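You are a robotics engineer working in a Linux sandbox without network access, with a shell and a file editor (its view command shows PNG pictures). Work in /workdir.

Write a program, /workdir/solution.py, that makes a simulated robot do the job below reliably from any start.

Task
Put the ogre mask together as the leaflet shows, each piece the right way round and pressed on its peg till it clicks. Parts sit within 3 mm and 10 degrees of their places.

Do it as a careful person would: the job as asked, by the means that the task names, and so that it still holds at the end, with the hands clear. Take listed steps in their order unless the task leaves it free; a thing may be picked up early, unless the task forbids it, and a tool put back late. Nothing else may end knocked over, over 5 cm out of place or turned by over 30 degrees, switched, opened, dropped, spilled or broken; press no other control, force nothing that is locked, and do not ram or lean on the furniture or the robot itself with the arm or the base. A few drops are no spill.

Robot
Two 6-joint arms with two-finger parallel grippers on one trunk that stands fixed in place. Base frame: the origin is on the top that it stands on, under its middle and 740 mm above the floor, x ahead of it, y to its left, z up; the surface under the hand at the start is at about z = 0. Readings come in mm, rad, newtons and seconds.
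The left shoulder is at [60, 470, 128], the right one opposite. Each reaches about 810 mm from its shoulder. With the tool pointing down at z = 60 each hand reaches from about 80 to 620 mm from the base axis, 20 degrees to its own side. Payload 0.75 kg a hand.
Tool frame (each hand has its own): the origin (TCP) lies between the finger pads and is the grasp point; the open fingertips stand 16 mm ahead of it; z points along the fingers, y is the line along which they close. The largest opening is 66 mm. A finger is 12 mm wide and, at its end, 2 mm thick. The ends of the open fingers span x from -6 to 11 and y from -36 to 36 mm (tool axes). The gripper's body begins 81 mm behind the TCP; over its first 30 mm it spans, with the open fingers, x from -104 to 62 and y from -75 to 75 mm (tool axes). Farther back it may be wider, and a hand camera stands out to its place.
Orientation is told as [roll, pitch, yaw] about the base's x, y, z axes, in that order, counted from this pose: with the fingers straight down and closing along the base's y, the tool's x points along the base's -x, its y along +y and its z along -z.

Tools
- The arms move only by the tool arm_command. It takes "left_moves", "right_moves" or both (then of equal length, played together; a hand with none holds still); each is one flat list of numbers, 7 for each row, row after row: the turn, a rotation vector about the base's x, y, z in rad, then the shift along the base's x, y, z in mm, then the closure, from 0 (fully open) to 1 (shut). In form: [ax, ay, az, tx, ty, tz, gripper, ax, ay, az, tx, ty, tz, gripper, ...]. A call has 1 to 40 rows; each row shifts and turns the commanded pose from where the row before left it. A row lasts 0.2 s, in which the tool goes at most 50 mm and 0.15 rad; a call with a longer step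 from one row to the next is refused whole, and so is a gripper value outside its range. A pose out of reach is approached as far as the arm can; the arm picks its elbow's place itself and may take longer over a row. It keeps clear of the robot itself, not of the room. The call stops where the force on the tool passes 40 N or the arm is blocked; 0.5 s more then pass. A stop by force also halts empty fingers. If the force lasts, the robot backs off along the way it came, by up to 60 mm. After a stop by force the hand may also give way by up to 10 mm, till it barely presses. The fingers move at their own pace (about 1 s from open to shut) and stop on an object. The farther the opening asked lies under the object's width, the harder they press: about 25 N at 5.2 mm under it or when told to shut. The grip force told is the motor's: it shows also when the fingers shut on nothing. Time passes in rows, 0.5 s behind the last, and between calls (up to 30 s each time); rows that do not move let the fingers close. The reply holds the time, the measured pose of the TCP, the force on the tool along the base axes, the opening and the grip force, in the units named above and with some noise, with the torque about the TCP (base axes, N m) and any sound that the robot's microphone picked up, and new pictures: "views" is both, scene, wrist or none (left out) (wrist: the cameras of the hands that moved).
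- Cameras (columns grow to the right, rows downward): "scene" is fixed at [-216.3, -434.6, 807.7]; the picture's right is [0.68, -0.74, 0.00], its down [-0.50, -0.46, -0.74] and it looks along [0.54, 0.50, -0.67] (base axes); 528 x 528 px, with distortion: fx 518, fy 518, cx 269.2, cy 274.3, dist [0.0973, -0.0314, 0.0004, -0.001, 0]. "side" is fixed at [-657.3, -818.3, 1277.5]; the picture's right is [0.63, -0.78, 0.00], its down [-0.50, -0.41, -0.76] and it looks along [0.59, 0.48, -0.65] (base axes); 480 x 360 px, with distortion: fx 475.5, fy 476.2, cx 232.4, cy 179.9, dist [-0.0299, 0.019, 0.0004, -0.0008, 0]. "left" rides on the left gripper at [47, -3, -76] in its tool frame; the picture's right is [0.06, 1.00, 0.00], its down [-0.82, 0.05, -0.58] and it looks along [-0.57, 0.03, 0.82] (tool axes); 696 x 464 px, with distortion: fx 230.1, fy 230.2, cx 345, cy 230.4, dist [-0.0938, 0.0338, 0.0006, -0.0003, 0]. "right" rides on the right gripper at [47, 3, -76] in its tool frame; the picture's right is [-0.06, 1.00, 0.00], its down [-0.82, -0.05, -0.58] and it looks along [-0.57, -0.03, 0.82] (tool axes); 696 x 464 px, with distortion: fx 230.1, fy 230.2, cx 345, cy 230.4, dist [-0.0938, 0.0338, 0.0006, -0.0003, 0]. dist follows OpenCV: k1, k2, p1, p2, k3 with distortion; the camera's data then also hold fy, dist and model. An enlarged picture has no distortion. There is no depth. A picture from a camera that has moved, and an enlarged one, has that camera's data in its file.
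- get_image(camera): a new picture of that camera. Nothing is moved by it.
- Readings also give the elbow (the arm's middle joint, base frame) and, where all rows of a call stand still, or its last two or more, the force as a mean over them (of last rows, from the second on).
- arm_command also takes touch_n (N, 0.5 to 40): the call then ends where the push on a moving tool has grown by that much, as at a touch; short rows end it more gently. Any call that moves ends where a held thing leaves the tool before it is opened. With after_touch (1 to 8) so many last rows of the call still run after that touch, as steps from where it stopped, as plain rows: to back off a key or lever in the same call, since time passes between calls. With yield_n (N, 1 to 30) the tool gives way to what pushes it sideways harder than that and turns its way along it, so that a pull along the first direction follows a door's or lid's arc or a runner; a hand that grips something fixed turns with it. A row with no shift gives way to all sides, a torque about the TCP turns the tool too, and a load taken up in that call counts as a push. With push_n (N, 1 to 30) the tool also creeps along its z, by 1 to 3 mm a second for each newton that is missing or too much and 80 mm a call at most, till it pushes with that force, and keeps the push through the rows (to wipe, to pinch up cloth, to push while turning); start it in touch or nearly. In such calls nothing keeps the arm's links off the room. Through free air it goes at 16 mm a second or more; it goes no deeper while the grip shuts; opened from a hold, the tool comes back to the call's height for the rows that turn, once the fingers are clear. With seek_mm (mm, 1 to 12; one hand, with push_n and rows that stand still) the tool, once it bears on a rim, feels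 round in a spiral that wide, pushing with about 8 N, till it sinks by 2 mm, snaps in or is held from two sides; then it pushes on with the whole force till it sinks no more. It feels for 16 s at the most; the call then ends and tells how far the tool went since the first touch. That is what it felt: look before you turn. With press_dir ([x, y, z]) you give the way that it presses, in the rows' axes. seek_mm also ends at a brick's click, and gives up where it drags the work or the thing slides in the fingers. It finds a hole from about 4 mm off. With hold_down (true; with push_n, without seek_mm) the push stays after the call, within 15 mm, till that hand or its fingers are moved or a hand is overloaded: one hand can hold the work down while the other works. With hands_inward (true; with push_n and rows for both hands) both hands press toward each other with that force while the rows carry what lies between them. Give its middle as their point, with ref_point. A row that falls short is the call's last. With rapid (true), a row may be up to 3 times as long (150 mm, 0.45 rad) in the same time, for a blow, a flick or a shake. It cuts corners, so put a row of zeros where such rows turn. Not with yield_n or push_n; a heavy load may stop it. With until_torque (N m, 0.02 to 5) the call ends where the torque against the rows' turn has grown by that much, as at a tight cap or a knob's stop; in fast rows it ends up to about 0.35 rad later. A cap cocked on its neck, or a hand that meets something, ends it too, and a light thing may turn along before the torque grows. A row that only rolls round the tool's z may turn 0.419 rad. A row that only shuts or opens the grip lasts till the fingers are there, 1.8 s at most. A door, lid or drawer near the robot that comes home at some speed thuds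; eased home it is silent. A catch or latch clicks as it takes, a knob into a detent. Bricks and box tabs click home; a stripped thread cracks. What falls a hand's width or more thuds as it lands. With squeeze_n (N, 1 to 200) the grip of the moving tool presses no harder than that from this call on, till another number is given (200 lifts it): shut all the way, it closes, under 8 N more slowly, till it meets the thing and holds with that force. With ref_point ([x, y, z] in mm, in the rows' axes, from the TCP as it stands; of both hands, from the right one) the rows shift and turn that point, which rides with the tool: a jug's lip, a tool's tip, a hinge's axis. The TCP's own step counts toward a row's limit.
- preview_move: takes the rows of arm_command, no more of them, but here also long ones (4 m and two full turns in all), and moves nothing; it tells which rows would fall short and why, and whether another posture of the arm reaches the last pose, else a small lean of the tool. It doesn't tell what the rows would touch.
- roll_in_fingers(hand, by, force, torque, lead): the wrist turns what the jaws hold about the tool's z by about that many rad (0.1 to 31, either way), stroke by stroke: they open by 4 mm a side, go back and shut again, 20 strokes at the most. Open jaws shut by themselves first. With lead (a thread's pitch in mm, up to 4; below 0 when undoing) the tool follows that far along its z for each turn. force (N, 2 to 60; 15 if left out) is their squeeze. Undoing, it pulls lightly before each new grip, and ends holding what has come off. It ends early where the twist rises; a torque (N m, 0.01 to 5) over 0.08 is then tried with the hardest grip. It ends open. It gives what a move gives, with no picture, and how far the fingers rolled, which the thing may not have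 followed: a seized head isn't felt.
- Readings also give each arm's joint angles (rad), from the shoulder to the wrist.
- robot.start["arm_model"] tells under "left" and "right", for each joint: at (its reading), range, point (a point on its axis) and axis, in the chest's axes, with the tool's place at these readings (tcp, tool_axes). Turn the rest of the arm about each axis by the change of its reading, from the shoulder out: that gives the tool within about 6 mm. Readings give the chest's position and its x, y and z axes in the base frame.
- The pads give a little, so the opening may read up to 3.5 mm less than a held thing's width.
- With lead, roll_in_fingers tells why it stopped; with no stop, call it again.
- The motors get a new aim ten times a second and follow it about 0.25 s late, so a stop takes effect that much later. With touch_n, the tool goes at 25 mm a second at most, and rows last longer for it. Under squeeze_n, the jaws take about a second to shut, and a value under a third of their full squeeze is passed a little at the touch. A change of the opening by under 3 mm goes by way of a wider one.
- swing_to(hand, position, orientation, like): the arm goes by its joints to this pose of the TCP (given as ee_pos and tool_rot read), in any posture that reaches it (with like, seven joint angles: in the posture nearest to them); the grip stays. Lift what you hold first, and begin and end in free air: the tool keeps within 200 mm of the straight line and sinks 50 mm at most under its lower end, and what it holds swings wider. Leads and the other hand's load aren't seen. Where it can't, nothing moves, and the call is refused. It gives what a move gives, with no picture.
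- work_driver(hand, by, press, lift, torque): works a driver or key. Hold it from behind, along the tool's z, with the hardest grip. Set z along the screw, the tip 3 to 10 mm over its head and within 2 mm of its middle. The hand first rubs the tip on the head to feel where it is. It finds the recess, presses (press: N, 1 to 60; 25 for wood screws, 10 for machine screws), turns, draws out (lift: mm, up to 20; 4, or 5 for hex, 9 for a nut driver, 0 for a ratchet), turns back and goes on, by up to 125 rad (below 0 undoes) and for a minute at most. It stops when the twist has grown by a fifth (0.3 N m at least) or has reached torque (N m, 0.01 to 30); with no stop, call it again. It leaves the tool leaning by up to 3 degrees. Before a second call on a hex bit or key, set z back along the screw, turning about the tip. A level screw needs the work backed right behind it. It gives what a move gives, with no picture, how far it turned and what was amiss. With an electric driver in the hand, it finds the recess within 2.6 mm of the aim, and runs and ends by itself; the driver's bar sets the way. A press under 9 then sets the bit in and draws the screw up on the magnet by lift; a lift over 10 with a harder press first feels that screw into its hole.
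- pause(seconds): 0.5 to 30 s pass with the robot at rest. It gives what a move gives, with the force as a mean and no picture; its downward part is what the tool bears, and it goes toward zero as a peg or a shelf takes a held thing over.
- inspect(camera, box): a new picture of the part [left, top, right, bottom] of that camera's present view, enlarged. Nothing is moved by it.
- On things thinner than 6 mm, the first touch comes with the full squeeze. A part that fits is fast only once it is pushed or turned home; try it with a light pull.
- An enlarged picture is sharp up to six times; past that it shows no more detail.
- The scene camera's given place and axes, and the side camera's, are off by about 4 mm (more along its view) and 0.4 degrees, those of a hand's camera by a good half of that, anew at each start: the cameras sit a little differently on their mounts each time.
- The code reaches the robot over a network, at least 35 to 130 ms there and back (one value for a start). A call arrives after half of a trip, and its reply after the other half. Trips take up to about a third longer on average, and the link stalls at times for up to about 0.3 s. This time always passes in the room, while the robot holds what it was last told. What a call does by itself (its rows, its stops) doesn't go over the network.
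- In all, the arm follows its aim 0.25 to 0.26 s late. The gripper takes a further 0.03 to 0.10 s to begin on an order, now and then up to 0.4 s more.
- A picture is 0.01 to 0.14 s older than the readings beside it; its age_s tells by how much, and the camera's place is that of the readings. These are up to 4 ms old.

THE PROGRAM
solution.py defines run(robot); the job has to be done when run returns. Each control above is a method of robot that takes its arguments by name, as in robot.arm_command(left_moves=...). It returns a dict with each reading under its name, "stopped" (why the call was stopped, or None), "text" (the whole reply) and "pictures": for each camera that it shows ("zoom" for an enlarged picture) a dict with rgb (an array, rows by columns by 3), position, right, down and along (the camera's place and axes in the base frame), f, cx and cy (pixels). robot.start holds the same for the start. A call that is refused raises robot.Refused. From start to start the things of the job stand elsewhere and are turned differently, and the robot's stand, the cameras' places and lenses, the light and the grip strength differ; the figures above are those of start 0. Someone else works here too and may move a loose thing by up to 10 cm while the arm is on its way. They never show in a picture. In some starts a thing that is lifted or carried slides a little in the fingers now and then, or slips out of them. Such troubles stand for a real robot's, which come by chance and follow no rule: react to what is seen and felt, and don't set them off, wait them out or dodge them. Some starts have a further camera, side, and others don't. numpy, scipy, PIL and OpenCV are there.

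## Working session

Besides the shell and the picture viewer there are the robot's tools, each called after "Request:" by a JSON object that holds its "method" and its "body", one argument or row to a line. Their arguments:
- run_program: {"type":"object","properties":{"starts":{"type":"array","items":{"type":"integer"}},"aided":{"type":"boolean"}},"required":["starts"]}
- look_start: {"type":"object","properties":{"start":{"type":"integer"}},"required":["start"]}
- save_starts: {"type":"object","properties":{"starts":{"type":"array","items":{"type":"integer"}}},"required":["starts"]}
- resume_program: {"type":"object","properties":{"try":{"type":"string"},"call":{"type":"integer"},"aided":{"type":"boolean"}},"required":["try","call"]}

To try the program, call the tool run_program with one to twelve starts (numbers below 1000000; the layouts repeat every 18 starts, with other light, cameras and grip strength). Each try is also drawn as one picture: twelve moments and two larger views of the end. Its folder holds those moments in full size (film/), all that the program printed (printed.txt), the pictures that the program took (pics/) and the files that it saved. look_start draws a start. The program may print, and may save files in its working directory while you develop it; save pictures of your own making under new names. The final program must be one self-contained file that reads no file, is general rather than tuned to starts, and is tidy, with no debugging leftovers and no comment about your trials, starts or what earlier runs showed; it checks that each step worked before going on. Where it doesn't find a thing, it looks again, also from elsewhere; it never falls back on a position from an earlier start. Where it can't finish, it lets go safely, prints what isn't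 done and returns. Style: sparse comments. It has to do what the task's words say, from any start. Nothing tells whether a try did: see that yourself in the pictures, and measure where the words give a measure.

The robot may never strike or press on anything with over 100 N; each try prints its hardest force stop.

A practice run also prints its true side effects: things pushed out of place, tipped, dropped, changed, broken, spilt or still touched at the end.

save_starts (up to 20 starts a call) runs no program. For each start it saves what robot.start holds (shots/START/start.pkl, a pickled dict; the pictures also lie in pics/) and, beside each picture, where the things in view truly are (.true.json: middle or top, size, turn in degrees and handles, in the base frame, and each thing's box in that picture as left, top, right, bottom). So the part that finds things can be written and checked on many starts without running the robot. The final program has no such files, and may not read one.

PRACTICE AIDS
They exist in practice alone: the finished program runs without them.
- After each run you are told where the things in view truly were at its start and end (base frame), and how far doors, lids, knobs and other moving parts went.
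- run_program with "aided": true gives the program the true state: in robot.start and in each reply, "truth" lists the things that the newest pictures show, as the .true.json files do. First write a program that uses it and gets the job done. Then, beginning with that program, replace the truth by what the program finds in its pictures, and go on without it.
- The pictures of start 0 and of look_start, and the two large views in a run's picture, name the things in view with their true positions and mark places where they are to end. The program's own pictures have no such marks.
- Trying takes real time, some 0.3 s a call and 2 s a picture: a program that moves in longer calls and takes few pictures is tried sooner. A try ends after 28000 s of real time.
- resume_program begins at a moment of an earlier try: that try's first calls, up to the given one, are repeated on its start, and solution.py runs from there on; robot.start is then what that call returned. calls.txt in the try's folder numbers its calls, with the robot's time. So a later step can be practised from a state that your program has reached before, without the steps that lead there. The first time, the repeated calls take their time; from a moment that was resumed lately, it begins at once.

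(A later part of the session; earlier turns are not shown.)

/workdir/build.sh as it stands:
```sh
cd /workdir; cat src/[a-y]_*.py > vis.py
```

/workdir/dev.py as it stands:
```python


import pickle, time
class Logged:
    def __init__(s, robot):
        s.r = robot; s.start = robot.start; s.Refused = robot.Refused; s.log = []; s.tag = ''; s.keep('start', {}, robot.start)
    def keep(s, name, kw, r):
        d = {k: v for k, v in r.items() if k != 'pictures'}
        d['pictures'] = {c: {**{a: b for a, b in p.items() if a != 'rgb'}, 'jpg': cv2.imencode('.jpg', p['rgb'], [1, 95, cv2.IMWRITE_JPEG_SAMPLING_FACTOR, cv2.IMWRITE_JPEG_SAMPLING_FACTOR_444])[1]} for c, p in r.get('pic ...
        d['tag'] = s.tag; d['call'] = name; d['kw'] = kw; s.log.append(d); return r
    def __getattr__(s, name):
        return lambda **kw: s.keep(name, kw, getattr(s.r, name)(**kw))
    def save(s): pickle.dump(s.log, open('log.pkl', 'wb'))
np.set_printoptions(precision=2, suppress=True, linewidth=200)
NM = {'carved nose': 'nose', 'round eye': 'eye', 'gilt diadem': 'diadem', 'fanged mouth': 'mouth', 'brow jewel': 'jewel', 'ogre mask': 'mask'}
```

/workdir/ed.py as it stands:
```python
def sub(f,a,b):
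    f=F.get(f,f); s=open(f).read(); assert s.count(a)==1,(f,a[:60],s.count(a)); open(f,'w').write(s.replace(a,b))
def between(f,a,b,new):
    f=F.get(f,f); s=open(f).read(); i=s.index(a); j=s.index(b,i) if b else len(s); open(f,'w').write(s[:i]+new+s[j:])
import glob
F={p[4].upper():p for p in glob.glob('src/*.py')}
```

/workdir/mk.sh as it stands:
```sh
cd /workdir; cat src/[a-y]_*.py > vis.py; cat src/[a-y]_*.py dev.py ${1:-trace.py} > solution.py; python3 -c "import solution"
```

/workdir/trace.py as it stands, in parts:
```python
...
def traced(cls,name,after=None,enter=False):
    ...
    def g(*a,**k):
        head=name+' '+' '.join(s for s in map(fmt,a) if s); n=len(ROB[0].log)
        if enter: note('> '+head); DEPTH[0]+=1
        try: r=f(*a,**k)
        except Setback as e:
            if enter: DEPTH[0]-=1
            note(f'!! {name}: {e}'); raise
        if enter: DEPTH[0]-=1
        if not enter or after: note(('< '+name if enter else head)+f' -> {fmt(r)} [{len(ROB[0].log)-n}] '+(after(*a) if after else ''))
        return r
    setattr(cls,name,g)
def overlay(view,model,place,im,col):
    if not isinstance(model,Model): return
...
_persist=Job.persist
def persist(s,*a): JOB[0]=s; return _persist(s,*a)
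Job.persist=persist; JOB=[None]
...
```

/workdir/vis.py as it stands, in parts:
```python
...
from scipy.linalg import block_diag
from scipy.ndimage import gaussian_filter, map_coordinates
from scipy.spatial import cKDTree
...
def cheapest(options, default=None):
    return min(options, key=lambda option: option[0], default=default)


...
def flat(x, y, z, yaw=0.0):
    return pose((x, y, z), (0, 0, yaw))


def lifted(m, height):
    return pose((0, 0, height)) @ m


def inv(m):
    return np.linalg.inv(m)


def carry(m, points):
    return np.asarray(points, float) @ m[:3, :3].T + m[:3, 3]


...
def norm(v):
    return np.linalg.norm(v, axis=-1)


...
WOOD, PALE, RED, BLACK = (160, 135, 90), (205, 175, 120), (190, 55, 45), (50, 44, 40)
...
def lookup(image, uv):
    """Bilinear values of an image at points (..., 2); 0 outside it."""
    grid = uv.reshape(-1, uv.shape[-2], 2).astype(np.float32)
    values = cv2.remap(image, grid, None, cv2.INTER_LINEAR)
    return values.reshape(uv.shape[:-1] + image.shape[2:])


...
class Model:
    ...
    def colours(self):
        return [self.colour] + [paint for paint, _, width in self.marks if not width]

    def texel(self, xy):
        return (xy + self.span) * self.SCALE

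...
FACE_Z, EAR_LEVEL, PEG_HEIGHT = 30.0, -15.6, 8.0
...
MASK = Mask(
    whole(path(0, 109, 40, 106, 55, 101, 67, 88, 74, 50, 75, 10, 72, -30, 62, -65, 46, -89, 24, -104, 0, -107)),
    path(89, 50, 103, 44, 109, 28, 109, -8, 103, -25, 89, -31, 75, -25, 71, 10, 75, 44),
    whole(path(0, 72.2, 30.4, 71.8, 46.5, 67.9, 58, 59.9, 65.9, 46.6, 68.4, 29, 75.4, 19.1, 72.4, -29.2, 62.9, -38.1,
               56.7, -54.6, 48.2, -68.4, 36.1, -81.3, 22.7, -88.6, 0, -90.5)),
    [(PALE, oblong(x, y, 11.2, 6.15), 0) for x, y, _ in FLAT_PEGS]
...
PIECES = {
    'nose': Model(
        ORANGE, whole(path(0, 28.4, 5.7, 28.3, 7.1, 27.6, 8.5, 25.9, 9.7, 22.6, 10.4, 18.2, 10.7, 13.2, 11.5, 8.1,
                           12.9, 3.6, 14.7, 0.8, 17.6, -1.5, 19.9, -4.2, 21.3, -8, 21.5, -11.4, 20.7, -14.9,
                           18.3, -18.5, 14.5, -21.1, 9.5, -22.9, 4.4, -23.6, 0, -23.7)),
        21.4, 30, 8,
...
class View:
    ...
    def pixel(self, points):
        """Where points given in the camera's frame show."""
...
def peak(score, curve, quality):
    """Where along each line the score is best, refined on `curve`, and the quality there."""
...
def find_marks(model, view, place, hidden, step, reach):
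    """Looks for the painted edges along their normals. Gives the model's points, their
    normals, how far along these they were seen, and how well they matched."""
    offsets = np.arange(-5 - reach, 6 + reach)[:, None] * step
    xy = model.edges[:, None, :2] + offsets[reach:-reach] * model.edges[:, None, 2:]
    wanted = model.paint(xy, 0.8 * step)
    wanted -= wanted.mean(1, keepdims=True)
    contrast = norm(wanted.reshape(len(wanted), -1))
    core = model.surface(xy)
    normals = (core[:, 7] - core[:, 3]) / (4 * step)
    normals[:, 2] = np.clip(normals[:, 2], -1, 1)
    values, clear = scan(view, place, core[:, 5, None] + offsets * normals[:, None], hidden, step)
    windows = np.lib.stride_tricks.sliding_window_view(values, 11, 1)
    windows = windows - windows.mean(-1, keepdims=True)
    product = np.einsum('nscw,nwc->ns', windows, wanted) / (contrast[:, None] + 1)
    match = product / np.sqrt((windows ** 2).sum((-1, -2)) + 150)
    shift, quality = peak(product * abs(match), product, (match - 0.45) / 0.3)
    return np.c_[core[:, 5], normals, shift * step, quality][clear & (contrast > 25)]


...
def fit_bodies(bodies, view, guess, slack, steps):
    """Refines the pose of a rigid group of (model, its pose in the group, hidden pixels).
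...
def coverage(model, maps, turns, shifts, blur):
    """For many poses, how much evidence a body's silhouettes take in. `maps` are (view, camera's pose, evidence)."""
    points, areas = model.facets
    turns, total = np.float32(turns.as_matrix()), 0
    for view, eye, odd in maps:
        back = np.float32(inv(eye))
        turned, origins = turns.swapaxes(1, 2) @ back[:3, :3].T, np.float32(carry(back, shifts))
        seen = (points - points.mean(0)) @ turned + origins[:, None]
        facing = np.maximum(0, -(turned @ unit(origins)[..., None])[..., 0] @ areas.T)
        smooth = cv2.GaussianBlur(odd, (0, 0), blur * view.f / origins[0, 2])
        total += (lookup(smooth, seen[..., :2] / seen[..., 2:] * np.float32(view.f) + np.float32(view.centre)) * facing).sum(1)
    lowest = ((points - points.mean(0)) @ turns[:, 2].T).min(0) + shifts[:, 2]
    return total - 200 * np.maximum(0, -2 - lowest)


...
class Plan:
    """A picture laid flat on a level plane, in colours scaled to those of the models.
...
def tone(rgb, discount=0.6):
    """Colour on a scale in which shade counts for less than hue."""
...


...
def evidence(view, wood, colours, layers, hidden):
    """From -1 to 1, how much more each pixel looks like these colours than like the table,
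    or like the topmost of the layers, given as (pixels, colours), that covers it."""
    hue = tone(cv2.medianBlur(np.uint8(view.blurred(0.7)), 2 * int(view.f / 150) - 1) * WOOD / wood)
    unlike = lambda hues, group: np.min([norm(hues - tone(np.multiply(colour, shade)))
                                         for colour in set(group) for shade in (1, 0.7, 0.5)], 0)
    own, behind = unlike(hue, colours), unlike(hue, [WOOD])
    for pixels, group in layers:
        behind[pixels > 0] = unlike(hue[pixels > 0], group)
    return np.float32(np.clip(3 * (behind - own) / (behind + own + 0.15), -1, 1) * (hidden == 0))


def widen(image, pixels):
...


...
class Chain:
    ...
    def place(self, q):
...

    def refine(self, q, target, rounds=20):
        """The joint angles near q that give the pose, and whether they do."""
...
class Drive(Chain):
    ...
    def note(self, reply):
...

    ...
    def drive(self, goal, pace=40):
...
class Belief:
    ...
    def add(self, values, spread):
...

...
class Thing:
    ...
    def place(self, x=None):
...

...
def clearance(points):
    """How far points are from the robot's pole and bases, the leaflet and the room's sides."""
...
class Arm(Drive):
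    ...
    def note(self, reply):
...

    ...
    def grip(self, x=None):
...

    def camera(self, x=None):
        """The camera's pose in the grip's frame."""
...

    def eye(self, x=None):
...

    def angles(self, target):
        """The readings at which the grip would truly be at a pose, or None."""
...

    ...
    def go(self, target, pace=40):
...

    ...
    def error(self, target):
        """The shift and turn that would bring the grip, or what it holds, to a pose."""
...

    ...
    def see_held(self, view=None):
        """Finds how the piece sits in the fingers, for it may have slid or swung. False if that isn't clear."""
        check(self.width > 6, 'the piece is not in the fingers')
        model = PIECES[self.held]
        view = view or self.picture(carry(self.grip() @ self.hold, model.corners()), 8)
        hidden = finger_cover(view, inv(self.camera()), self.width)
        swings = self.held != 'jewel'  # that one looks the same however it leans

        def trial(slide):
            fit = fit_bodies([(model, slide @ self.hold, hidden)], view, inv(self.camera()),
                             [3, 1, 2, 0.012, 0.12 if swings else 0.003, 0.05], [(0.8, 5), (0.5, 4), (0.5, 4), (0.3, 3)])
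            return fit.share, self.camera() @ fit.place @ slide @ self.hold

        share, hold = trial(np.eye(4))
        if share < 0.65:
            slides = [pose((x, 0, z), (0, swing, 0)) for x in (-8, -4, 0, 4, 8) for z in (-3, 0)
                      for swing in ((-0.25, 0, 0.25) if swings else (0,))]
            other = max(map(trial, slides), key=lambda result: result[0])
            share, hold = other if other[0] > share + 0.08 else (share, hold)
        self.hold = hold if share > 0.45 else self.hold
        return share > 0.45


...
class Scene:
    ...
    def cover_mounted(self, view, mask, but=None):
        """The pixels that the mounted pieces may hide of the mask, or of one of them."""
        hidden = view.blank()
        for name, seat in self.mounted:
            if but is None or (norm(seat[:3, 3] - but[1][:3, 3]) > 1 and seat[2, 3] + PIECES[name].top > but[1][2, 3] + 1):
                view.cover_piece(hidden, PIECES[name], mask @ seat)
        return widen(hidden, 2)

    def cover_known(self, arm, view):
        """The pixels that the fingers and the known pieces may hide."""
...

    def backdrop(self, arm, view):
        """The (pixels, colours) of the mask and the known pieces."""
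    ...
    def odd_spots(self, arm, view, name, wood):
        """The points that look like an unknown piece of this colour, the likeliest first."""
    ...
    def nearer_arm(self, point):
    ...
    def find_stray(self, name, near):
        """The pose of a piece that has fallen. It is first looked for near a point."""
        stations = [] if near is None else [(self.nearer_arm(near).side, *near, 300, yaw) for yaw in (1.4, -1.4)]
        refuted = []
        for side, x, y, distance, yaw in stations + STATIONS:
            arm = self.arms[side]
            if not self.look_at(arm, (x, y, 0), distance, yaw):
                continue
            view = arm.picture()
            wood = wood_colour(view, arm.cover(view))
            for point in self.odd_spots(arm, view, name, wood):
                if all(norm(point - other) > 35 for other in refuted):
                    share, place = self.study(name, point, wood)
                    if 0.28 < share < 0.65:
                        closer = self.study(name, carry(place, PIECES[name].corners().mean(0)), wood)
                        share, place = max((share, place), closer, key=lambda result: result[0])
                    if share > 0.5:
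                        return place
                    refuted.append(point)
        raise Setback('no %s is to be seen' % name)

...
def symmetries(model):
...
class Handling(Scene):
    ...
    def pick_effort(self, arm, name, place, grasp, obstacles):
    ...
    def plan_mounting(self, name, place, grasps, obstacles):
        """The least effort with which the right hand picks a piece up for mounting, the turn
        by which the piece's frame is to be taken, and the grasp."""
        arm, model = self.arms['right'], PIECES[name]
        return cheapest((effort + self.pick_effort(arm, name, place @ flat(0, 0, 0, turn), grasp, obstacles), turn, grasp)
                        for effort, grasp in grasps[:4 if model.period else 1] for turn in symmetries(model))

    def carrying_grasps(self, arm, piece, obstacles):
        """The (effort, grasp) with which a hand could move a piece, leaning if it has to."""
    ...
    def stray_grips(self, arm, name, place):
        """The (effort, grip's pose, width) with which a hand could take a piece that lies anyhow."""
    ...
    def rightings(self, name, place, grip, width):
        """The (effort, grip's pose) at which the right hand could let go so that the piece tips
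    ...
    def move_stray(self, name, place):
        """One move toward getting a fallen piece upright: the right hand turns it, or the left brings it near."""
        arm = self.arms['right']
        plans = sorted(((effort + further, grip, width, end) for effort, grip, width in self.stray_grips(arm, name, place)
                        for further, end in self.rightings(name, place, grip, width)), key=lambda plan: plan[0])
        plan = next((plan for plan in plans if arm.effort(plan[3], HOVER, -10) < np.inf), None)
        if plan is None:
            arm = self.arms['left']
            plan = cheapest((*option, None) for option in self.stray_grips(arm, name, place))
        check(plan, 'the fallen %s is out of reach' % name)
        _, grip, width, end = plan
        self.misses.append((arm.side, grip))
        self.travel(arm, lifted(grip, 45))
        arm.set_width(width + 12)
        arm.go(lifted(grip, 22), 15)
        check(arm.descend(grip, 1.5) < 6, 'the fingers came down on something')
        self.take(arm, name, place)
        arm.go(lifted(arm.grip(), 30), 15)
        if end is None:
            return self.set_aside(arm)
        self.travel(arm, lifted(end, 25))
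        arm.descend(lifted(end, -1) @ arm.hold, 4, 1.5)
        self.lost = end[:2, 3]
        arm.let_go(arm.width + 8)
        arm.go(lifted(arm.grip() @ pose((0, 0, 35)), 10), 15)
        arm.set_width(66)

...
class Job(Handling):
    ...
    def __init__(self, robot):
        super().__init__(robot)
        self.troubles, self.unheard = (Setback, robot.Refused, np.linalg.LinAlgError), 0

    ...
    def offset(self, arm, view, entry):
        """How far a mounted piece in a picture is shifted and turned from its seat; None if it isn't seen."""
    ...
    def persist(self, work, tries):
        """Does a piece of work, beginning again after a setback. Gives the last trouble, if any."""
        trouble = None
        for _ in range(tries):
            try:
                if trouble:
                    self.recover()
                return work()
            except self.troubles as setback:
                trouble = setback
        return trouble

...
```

View /workdir/v/a.png

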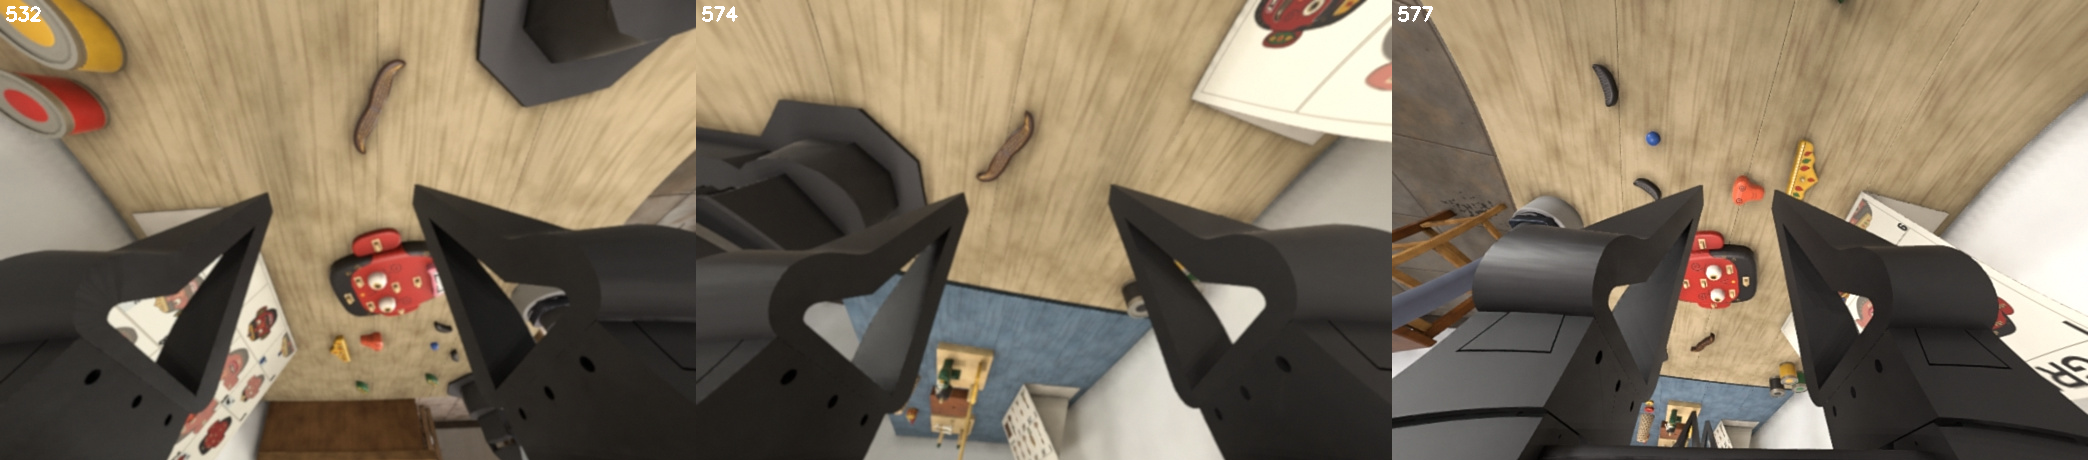

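```bash
cd /workdir && export OMP_NUM_THREADS=1 OPENBLAS_NUM_THREADS=1; (timeout 560 python replay.py 027_start45 >/dev/null 2>&1 & timeout 560 python replay.py 027_start48 > /dev/null 2>&1; wait); ls v/study_027*; cat > p6.py <<'EOF'
from ed import *
between('H','    def odd_spots(','    def nearer_arm(','''    def odd_spots(self, arm, view, name, wood):
        """The points that have this piece's colour, or stand out from the table, where nothing is known to be."""
        points = np.dstack(np.meshgrid(np.arange(0, 700, 4.0), np.arange(-620, 480, 4.0), 8.0))
        points[..., 2] += FACE_Z * (lookup(MASK.depth, MASK.texel(carry(inv(self.mask.place()), points)[..., :2])) > 0)
        layers, hidden = self.backdrop(arm, view), self.cover_known(arm, view)
        seen = carry(inv(arm.eye()), points)
        score = lookup(evidence(view, wood, [PIECES[name].colour], layers, hidden), view.pixel(seen))
        plan = Plan(view, arm.eye(), hidden | widen(layers[0][0], 3), (0, 700, -620, 480), 8, 4.0)
        score = np.maximum(score, 0.6 * (norm(plan.excess) > 0.2))
        score = gaussian_filter(score, 1.2) - gaussian_filter(score, 12)
        sight = np.linspace(points, arm.eye()[:3, 3], 12)
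        score *= (clearance(sight).min(0) > 14) * np.clip(2.4 - norm(seen) / 220, 0, 1)
        spots = []
        while score.max() > 0.2 and len(spots) < 3:
            spots.append(points.reshape(-1, 3)[score.argmax()])
            score *= norm(points - spots[-1]) > 60
        return spots

''')
EOF
PYTHONPATH=. python p6.py && bash build.sh
```

```text
v/study_027_start45.pkl
v/study_027_start48.pkl
```

```bash
cd /workdir && export OMP_NUM_THREADS=1 OPENBLAS_NUM_THREADS=1; time python st2.py
```

```text
024_start27 {'n': 18, 'false': 1, 'rank0': 4}
024_start28 {'n': 37, 'false': 10, 'rank0': 22, 'rank1': 1}
024_start29 {'n': 16, 'false': 14, 'rank0': 3, 'rankX': 1}
024_start30 {'n': 27, 'false': 9, 'rank0': 23}
025_start31 {'n': 27, 'false': 39, 'rank0': 10, 'rank1': 2}
025_start32 {'n': 12, 'false': 17, 'rank0': 4, 'rank2': 2}
025_start33 {'n': 30, 'false': 17, 'rank0': 20, 'rankX': 1}
025_start34 {'n': 22, 'false': 18, 'rank0': 9, 'rankX': 2}
025_start35 {'n': 35, 'false': 22, 'rank0': 11, 'rankX': 2, 'rank2': 1}
025_start37 {'n': 21, 'false': 33, 'rank0': 11}
027_start45 {'n': 17, 'false': 16, 'rank0': 11, 'rank2': 1}
027_start48 {'n': 12, 'false': 14, 'rank1': 2, 'rank0': 10}
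real	1m18.484s
user	2m22.375s
sys	0m6.773s
```

```bash
cd /workdir && export OMP_NUM_THREADS=1 OPENBLAS_NUM_THREADS=1; cp vis.py v/vis_027b.py; python st.py $(cat v/hard.txt) 28:8 31:2 35:5 37:10 37:16 28:10 27:2 30:39 | cut -c1-70; awk 'length>120 {print FILENAME": "FNR": "length}' src/*.py; python -m pyflakes vis.py 2>&1 | head; python - <<'EOF'
import re,ast
s=open('vis.py').read(); t=ast.parse(s)
names=set()
for n in ast.walk(t):
    if isinstance(n,(ast.FunctionDef,ast.ClassDef)): names.add(n.name)
    if isinstance(n,ast.Name) and isinstance(n.ctx,ast.Store): names.add(n.id)
    if isinstance(n,ast.Attribute) and isinstance(n.ctx,ast.Store): names.add(n.attr)
    if isinstance(n,ast.alias): names.add(n.asname or n.name)
    if isinstance(n,ast.arg): names.add(n.arg)
print([n for n in names if len(re.findall(r'\b'+n+r'\b',s))<2])
# locals never read
for f in ast.walk(t):
    if isinstance(f,ast.FunctionDef):
        st={n.id for n in ast.walk(f) if isinstance(n,ast.Name) and isinstance(n.ctx,ast.Store)}|{a.arg for a in f.args.args}
        ld={n.id for n in ast.walk(f) if isinstance(n,ast.Name) and isinstance(n.ctx,ast.Load)}
        if st-ld-{'_','self'}: print(f.name,st-ld-{'_','self'})
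EOF
```

```text
ok  28:12 eyebrow true 0 got 0.94/0 R start 0/2 t10 0.94/0 0.68/176
ok  28:13 moustache true 159 got 0.87/159 R start 0/14 t15 0.87/159 0.
ok  28:15 moustache true 180 got 0.89/180 R start 1/6 t13 0.89/180 0.8
ok  28:17 moustache true 90 got 0.55/96 R start 6/8 t14 0.53/97 0.41/8
ok  30:38 eyebrow true 180 got 0.88/179 R start 1/2 t10 0.88/179 0.76/
ok  30:41 eyebrow true 0 got 0.95/1 R start 0/2 t10 0.95/1 0.73/178
ok  30:43 mouth true 90 got 0.90/90 R start 0/6 t13 0.90/90 0.68/90 0.
ok  31:0 nose true 90 got 0.78/88 R start None/4 t11 0.80/88 0.56/108 
ok  31:9 nose true 90 got 0.81/88 R start 2/6 t10 0.83/88 0.79/89 0.63
BAD 31:22 ear ornament true 87 got 0.22/22 - start None/4 t10 0.22/22 
ok  33:14 moustache true 35 got 0.84/35 R start 0/10 t13 0.85/35 0.85/
ok  33:15 moustache true 35 got 0.83/35 R start 0/10 t13 0.84/35 0.83/
ok  33:16 moustache true 35 got 0.86/35 R start 2/8 t12 0.86/35 0.84/3
ok  34:2 diadem true 9 got 0.97/9 R start 0/2 t9 0.97/9 0.88/170
BAD 34:3 diadem true 9 got 0.25/167 - start None/16 t15 0.28/14 0.27/1
ok  34:6 eyebrow true 33 got 0.74/27 R start 1/4 t9 0.69/26 0.60/152 0
ok  34:9 eyebrow true 33 got 0.78/29 R start 1/2 t8 0.74/28 0.65/151
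ok  35:3 moustache true 179 got 0.89/179 R start 1/14 t13 0.90/179 0.8
ok  35:4 moustache true 179 got 0.91/179 R start 7/12 t14 0.92/179 0.9
ok  35:10 moustache true 179 got 0.90/179 R start 2/12 t12 0.90/179 0.
ok  35:12 moustache true 90 got 0.60/92 R start 2/6 t15 0.62/91 0.47/8
ok  35:15 ear ornament true 92 got 0.87/93 R start 2/4 t10 0.90/94 0.7
BAD 35:16 ear ornament true 92 got 0.11/38 - start None/4 t9 0.14/39 0
ok  35:20 ear ornament true 180 got 0.94/180 R start 1/4 t9 0.94/180 0
ok  37:5 moustache true 0 got 0.87/1 R start 5/6 t11 0.75/2 0.44/174 0
ok  37:14 moustache true 0 got 0.69/3 R start 1/2 t8 0.64/5 0.49/173
ok  28:8 eyebrow true None got 0.00/0 - start None/0 t0 
ok  31:2 nose true None got 0.13/68 - start None/12 t13 0.14/68 0.11/7
ok  35:5 moustache true None got 0.25/42 - start None/16 t11 0.23/136 
ok  37:10 moustache true None got 0.23/76 - start None/8 t13 0.24/77 0
ok  37:16 moustache true None got 0.23/113 - start None/8 t12 0.23/78 
ok  28:10 eyebrow true 90 got 0.74/92 R start 0/2 t8 0.77/93 0.70/87
ok  27:2 eyebrow true 135 got 0.57/146 R start None/4 t9 0.58/147 0.53
ok  30:39 eyebrow true 90 got 0.74/87 R start 0/2 t8 0.74/87 0.69/94
src/d_vision.py: 225: 127
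src/g_hand.py: 247: 121
src/h_scene.py: 77: 123
src/i_handling.py: 65: 122
src/i_handling.py: 221: 122
python3.13: No module named pyflakes
['map_coordinates']
```

```bash
cd /workdir && export OMP_NUM_THREADS=1 OPENBLAS_NUM_THREADS=1; cat > p6.py <<'EOF'
from ed import *
sub('B','''        return [self.colour] + [paint for paint, _, width in self.marks if not width]
''','''        """Those that make up much of the top."""
        colours, counts = np.unique(self.texture[self.depth > 0], axis=0, return_counts=True)
        return list(colours[counts > 0.08 * counts.sum()])
''')
sub('D','''    unlike = lambda hues, group: np.min([norm(hues - tone(np.multiply(colour, shade)))
                                         for colour in set(group) for shade in (1, 0.7, 0.5)], 0)
    own, behind = unlike(hue, colours), unlike(hue, [WOOD])
''','''
    def unlike(hues, group, shades=(1, 0.7, 0.5)):
        return np.min([norm(hues - tone(np.multiply(colour, shade))) for colour in group for shade in shades], 0)

    own, behind = unlike(hue, colours, (1, 0.7)), unlike(hue, [WOOD])
''')
sub('D','''        total += (lookup(smooth, seen[..., :2] / seen[..., 2:] * np.float32(view.f) + np.float32(view.centre)) * facing).sum(1)
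''','''        uv = seen[..., :2] / seen[..., 2:] * np.float32(view.f) + np.float32(view.centre)
        total += (lookup(smooth, uv) * facing).sum(1)
''')
sub('A','gaussian_filter, map_coordinates','gaussian_filter')
EOF
PYTHONPATH=. python p6.py && bash build.sh; python -c "
from vis import *
for n,m in PIECES.items(): print(n,[tuple(int(v) for v in c) for c in m.colours])"; python st.py $(cat v/hard.txt) 28:8 31:2 35:5 37:10 37:16 28:10 27:2 30:39 | cut -c1-70
```

```text
nose [(225, 90, 48)]
eye [(50, 44, 40), (205, 150, 45), (215, 199, 163)]
diadem [(190, 55, 45), (205, 150, 45)]
eyebrow [(50, 44, 40), (225, 215, 190)]
mouth [(50, 44, 40), (225, 215, 190), (230, 134, 130)]
moustache [(74, 53, 40), (205, 150, 45)]
ear ornament [(58, 104, 53), (205, 150, 45)]
jewel [(48, 73, 122)]
ok  28:12 eyebrow true 0 got 0.94/0 R start 0/2 t8 0.94/0 0.68/176
ok  28:13 moustache true 159 got 0.87/159 R start 2/14 t14 0.87/159 0.
ok  28:15 moustache true 180 got 0.90/180 R start 1/6 t12 0.89/180 0.8
ok  28:17 moustache true 90 got 0.55/96 R start 6/10 t12 0.53/97 0.41/
ok  30:38 eyebrow true 180 got 0.88/179 R start 1/2 t8 0.88/179 0.76/2
ok  30:41 eyebrow true 0 got 0.95/1 R start 0/2 t8 0.95/1 0.73/177
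ok  30:43 mouth true 90 got 0.90/90 R start 0/4 t9 0.90/90 0.68/90 0.2
ok  31:0 nose true 90 got 0.79/88 R start None/2 t7 0.80/88 0.57/108
ok  31:9 nose true 90 got 0.81/88 R start 2/4 t8 0.82/88 0.80/89 0.62/
ok  31:22 ear ornament true 87 got 0.78/83 R start 0/6 t10 0.83/82 0.8
ok  33:14 moustache true 35 got 0.84/35 R start 0/10 t12 0.85/36 0.85/
ok  33:15 moustache true 35 got 0.81/34 R start 0/8 t13 0.83/37 0.82/3
ok  33:16 moustache true 35 got 0.86/35 R start 1/10 t12 0.86/35 0.85/
ok  34:2 diadem true 9 got 0.97/9 R start 0/6 t13 0.97/9 0.97/9 0.88/1
BAD 34:3 diadem true 9 got 0.25/55 - start None/10 t12 0.26/55 0.26/84
ok  34:6 eyebrow true 33 got 0.89/31 R start 1/6 t9 0.89/31 0.69/26 0.
ok  34:9 eyebrow true 33 got 0.71/27 R start 1/4 t9 0.69/26 0.62/150 0
ok  35:3 moustache true 179 got 0.89/179 R start 0/16 t14 0.90/179 0.8
ok  35:4 moustache true 179 got 0.91/179 R start None/16 t14 0.92/179 
ok  35:10 moustache true 179 got 0.90/179 R start 3/16 t14 0.90/179 0.
ok  35:12 moustache true 90 got 0.60/92 R start 4/8 t12 0.62/91 0.47/8
ok  35:15 ear ornament true 92 got 0.88/93 R start 0/8 t10 0.89/94 0.8
ok  35:16 ear ornament true 92 got 0.86/93 R start 0/8 t10 0.89/93 0.8
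ok  35:20 ear ornament true 180 got 0.94/180 R start 1/4 t9 0.94/180 0
BAD 37:5 moustache true 0 got 0.39/20 - start None/4 t10 0.40/21 0.27/
ok  37:14 moustache true 0 got 0.70/3 R start 1/2 t8 0.63/5 0.49/173
ok  28:8 eyebrow true None got 0.00/0 - start None/0 t0 
ok  31:2 nose true None got 0.04/112 - start None/16 t10 0.06/112 0.04
ok  35:5 moustache true None got 0.21/41 - start None/16 t11 0.20/41 0
ok  37:10 moustache true None got 0.22/77 - start None/8 t12 0.24/77 0
ok  37:16 moustache true None got 0.21/107 - start None/10 t12 0.24/79
ok  28:10 eyebrow true 90 got 0.74/92 R start 0/2 t7 0.76/93 0.70/87
BAD 27:2 eyebrow true 135 got 0.52/148 R start None/4 t9 0.56/148 0.52
ok  30:39 eyebrow true 90 got 0.74/87 R start 0/2 t7 0.74/87 0.70/94
```

```bash
cd /workdir && awk '$1>=100 && $1<=125' runs/027_start48/trace.txt | cut -c1-170; grep -n "lifted(arm.grip()\|rise(" src/*.py | cut -c1-170; awk '$1>=200 && $1<=212' runs/027_start45/trace.txt | cut -c1-170;  awk '$1>=329 && $1<=380' runs/027_start46/trace.txt | grep -v "all round\|odd_spots\|study" | cut -c1-170
```

```text
 102    all round 0.99 tilt 155 mid [ 439.7 -195.     9.1]
 102    all round 0.99 tilt 155 mid [ 439.6 -195.1    9.3]
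 102   < study -> (0.99 <437.1 -191.9 17.9 | 123.2 93.9 71.3>) [11]  true [290.0, 264.0, 10.0] yaw -10.0 tilt 0 [447.0, -192.0, 10.0] yaw -101.0 tilt 155
 102  < find_stray -> <437.1 -191.9 17.9 | 123.2 93.9 71.3> [13]  true [290.0, 264.0, 10.0] yaw -10.0 tilt 0 [447.0, -192.0, 10.0] yaw -101.0 tilt 155
 102  > move_stray eye <437.1 -191.9 17.9 | 123.2 93.9 71.3>
 109   descend R <439.2 -190.9 11.5 | 33.5 -17.8 -94.2> 1.50 -> 0.43 [3] <0.6 -0.1 1.0 | 3.4 0.0 1.9>
 110   take R eye <437.1 -191.9 17.9 | 123.2 93.9 71.3> -> None [1] w 28.7
 110  !! move_stray: a place is out of reach
 110 !! retrieve: a place is out of reach
 110 > recover 
 110  > set_aside R
 110   > put_down R <366.0 -246.0 18.3 | 127.3 -6.3 -17.6>
 116    see_held R -> True [1] fit(0.90,72) w 28.7 grasp <0.7 -2.2 6.4 | -123.7 -32.7 -75.7>
 119    descend R <366.0 -246.0 17.3 | 127.3 -6.3 -17.6> 3 1.50 -> 0.36 [3] <-0.1 0.1 -0.5 | 0.1 0.6 0.3>
 123 > retrieve eye <34.1 26.0 0.0 | 0.0 0.0 0.0>
 123  > find_stray eye [ 365.93 -245.65]
 125   odd_spots R eye [141. 123.  93.] -> ([ 364. -264.    8.] [324. -44.   8.] [ 152. -108.    8.]) [0] 
 125   > study eye [ 364. -264.    8.] [141. 123.  93.]
src/g_hand.py:87:    def rise(self, target, height):
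src/g_hand.py:111:        goal, up = self.angles(target), self.rise(self.grip(), height)
src/g_hand.py:114:        over = self.rise(target, height)
src/i_handling.py:124:        arm.go(lifted(arm.grip(), 25), 15)
src/i_handling.py:138:        arm.go(lifted(arm.grip(), 45), 15)
src/i_handling.py:235:        arm.go(lifted(arm.grip(), 30), 15)
src/i_handling.py:242:        arm.go(lifted(arm.grip() @ pose((0, 0, 35)), 10), 15)
src/j_job.py:57:            arm.go(lifted(arm.grip(), 8 + max(0, 8 + arm.error(target)[2])), 10)
src/j_job.py:78:        arm.go(lifted(arm.grip(), 45), 15)
src/j_job.py:110:        arm.go(lifted(arm.grip(), 50), 12)
src/j_job.py:125:                arm.drive(arm.rise(arm.grip(), 85), 15)
 200    all round 0.97 tilt 2 mid [282.3 -75.1  37.5]
 200    all round 0.79 tilt 176 mid [282.3 -75.4  29.1]
 200   < study -> (0.97 <282.1 -75.3 28.0 | -1.3 1.1 -0.3>) [8]  true [316.0, -144.0, 40.0] yaw 83.0 tilt 0 [281.0, -75.0, 38.0] yaw -57.0 tilt 1
 200  < find_stray -> <282.1 -75.3 28.0 | -1.3 1.1 -0.3> [10]  true [316.0, -144.0, 40.0] yaw 83.0 tilt 0 [281.0, -75.0, 38.0] yaw -57.0 tilt 1
 200  > move_stray eye <282.1 -75.3 28.0 | -1.3 1.1 -0.3>
 206   descend R <282.1 -75.2 27.6 | -0.4 1.4 104.7> 1.50 -> 11.04 [3] <0.6 -0.0 11.0 | -0.4 -0.4 -0.7>
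 206  !! move_stray: the fingers came down on something
 206 !! retrieve: the fingers came down on something
 206 > recover 
 208 > retrieve eye <-34.1 26.0 0.0 | 0.0 0.0 0.0>
 208  > find_stray eye [282.1 -75.3]
 210   odd_spots R eye [182. 158. 117.] -> ([272. -72.  38.] [ 200. -144.   38.] [192. -80.   8.]) [0] 
 210   > study eye [272. -72.  38.] [182. 158. 117.]
 329  < find_stray -> <339.7 -57.5 43.7 | 152.9 92.6 130.3> [10]  true [336.0, -57.0, 36.0] yaw -68.0 tilt 179 [315.0, 205.0, 8.0] yaw -121.0 tilt 0
 329  > move_stray eyebrow <339.7 -57.5 43.7 | 152.9 92.6 130.3>
 335   descend R <339.1 -60.4 34.6 | -32.8 -13.5 112.1> 1.50 -> 6.54 [3] <-3.5 0.5 5.5 | -0.4 0.3 -0.5>
 335  !! move_stray: the fingers came down on something
 335 !! retrieve: the fingers came down on something
 335 > recover 
 337 > retrieve eyebrow <36.0 57.0 0.0 | 0.0 0.0 0.0>
 337  > find_stray eyebrow [339.72 -57.49]
 347  < find_stray -> <339.5 -57.3 43.6 | 151.8 94.7 131.7> [10]  true [336.0, -57.0, 36.0] yaw -68.0 tilt 179 [315.0, 205.0, 8.0] yaw -121.0 tilt 0
 347  > move_stray eyebrow <339.5 -57.3 43.6 | 151.8 94.7 131.7>
 354   descend R <338.9 -60.2 34.5 | -32.8 -13.6 112.1> 1.50 -> 6.24 [4] <-3.5 0.5 5.2 | -0.7 0.4 -1.5>
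 354  !! move_stray: the fingers came down on something
 354 !! retrieve: the fingers came down on something
 354 > recover 
 356 > retrieve eyebrow <36.0 57.0 0.0 | 0.0 0.0 0.0>
 356  > find_stray eyebrow [339.48 -57.31]
 366  < find_stray -> <339.7 -57.3 43.7 | 168.1 61.2 108.0> [10]  true [336.0, -57.0, 36.0] yaw -68.0 tilt 179 [315.0, 205.0, 8.0] yaw -121.0 tilt 0
 366  > move_stray eyebrow <339.7 -57.3 43.7 | 168.1 61.2 108.0>
```

```bash
cd /workdir && cat > p6.py <<'EOF'
from ed import *
import re
sub('G','''    def rise(self, target, height):''','''    def lift(self, height, pace=15):
        """Goes straight up; by the bare readings where that leads out of comfortable reach."""
        q = self.angles(lifted(self.grip(), height))
        self.drive(self.refine(self.q, lifted(self.place(self.q), height))[0] if q is None else q, pace)

    def rise(self, target, height):''')
sub('I',"arm.go(lifted(arm.grip(), 25), 15)","arm.lift(25)")
sub('I',"arm.go(lifted(arm.grip(), 45), 15)","arm.lift(45)")
sub('I',"arm.go(lifted(arm.grip(), 30), 15)","arm.lift(30)")
sub('J',"arm.go(lifted(arm.grip(), 8 + max(0, 8 + arm.error(target)[2])), 10)","arm.lift(8 + max(0, 8 + arm.error(target)[2]), 10)")
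sub('J',"arm.go(lifted(arm.grip(), 45), 15)","arm.lift(45)")
sub('J',"arm.go(lifted(arm.grip(), 50), 12)","arm.lift(50, 12)")
sub('J',"arm.drive(arm.rise(arm.grip(), 85), 15)","arm.lift(max(85 - arm.grip()[2, 3], 10))")
sub('H',"0.28 < share < 0.65","0.24 < share < 0.65")
sub('G','''            fit = fit_bodies([(model, slide @ self.hold, hidden)], view, inv(self.camera()),
                             [3, 1, 2, 0.012, 0.12 if swings else 0.003, 0.05], [(0.8, 5), (0.5, 4), (0.5, 4), (0.3, 3)])
''','''            fit = fit_bodies([(model, slide @ self.hold, hidden)], view, inv(self.camera()), slack,
                             [(0.8, 5), (0.5, 4), (0.5, 4), (0.3, 3)])
''')
sub('G','''that one looks the same however it leans
''','''that one looks the same however it leans
        slack = [3, 1, 2, 0.012, 0.12 if swings else 0.003, 0.05]
''')
sub('H','''            if but is None or (norm(seat[:3, 3] - but[1][:3, 3]) > 1 and seat[2, 3] + PIECES[name].top > but[1][2, 3] + 1):
''','''            offset = None if but is None else (seat - but[1])[:3, 3]
            if but is None or (norm(offset) > 1 and offset[2] + PIECES[name].top > 1):
''')
sub('I','''        return cheapest((effort + self.pick_effort(arm, name, place @ flat(0, 0, 0, turn), grasp, obstacles), turn, grasp)
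                        for effort, grasp in grasps[:4 if model.period else 1] for turn in symmetries(model))
''','''        return cheapest(
            (effort + self.pick_effort(arm, name, place @ flat(0, 0, 0, turn), grasp, obstacles), turn, grasp)
            for effort, grasp in grasps[:4 if model.period else 1] for turn in symmetries(model))
''')
sub('I','''        plans = sorted(((effort + further, grip, width, end) for effort, grip, width in self.stray_grips(arm, name, place)
                        for further, end in self.rightings(name, place, grip, width)), key=lambda plan: plan[0])
''','''        plans = [(effort + further, grip, width, end) for effort, grip, width in self.stray_grips(arm, name, place)
                 for further, end in self.rightings(name, place, grip, width)]
        plans.sort(key=lambda plan: plan[0])
''')
sub('J',"self.troubles, self.unheard = (Setback, robot.Refused, np.linalg.LinAlgError), 0","self.unheard = 0")
sub('J',"except self.troubles as setback:","except Exception as setback:  # a refused call or a fit that breaks down counts as one too")
sub('D',"        product = np.einsum","        product = np.einsum") if 0 else None
s=open(F['D']).read()
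s=s.replace("    product = np.einsum('nscw","    overlap = np.einsum('nscw").replace("match = product / np.sqrt","match = overlap / np.sqrt").replace("peak(product * abs(match), product,","peak(overlap * abs(match), overlap,")
open(F['D'],'w').write(s)
# two blank lines between the parts
import glob
for i,f in enumerate(sorted(glob.glob('src/[a-y]_*.py'))):
    s=open(f).read().strip('\n')+'\n'
    open(f,'w').write(('\n\n' if i else '')+s)
s=open('trace.py').read()
s=s.replace("""            note(f'!! {name}: {e}'); raise
""","""            note(f'!! {name}: {e}'); raise
        except Exception as e:
            if enter: DEPTH[0]-=1
            note(f'!! {name}: EXC {e!r} '+traceback.format_exc()[-400:].replace('\\n',' | ')); raise
""").replace("def persist(s,*a): JOB[0]=s; return _persist(s,*a)","""def persist(s,work,n):
    JOB[0]=s
    def w():
        try: return work()
        except Setback: raise
        except Exception as e: note(f'!! top: EXC {e!r} '+traceback.format_exc()[-400:].replace('\\n',' | ')); raise
    return _persist(s,w,n)""")
open('trace.py','w').write(s)
EOF
PYTHONPATH=. python p6.py && bash mk.sh; awk 'length>120 {print FILENAME": "FNR": "length}' src/*.py; wc vis.py; grep -c "#" vis.py; grep -n "product" vis.py; rm -rf v/src_028; cp -r src v/src_028
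```

```text
 1952 12477 98105 vis.py
19
8:from itertools import product
1698:            for roll, pitch in product(rolls * bool(abs(z) < 0.75), (0, 0.3, -0.3, -0.55, 0.62, 0.74)):
```

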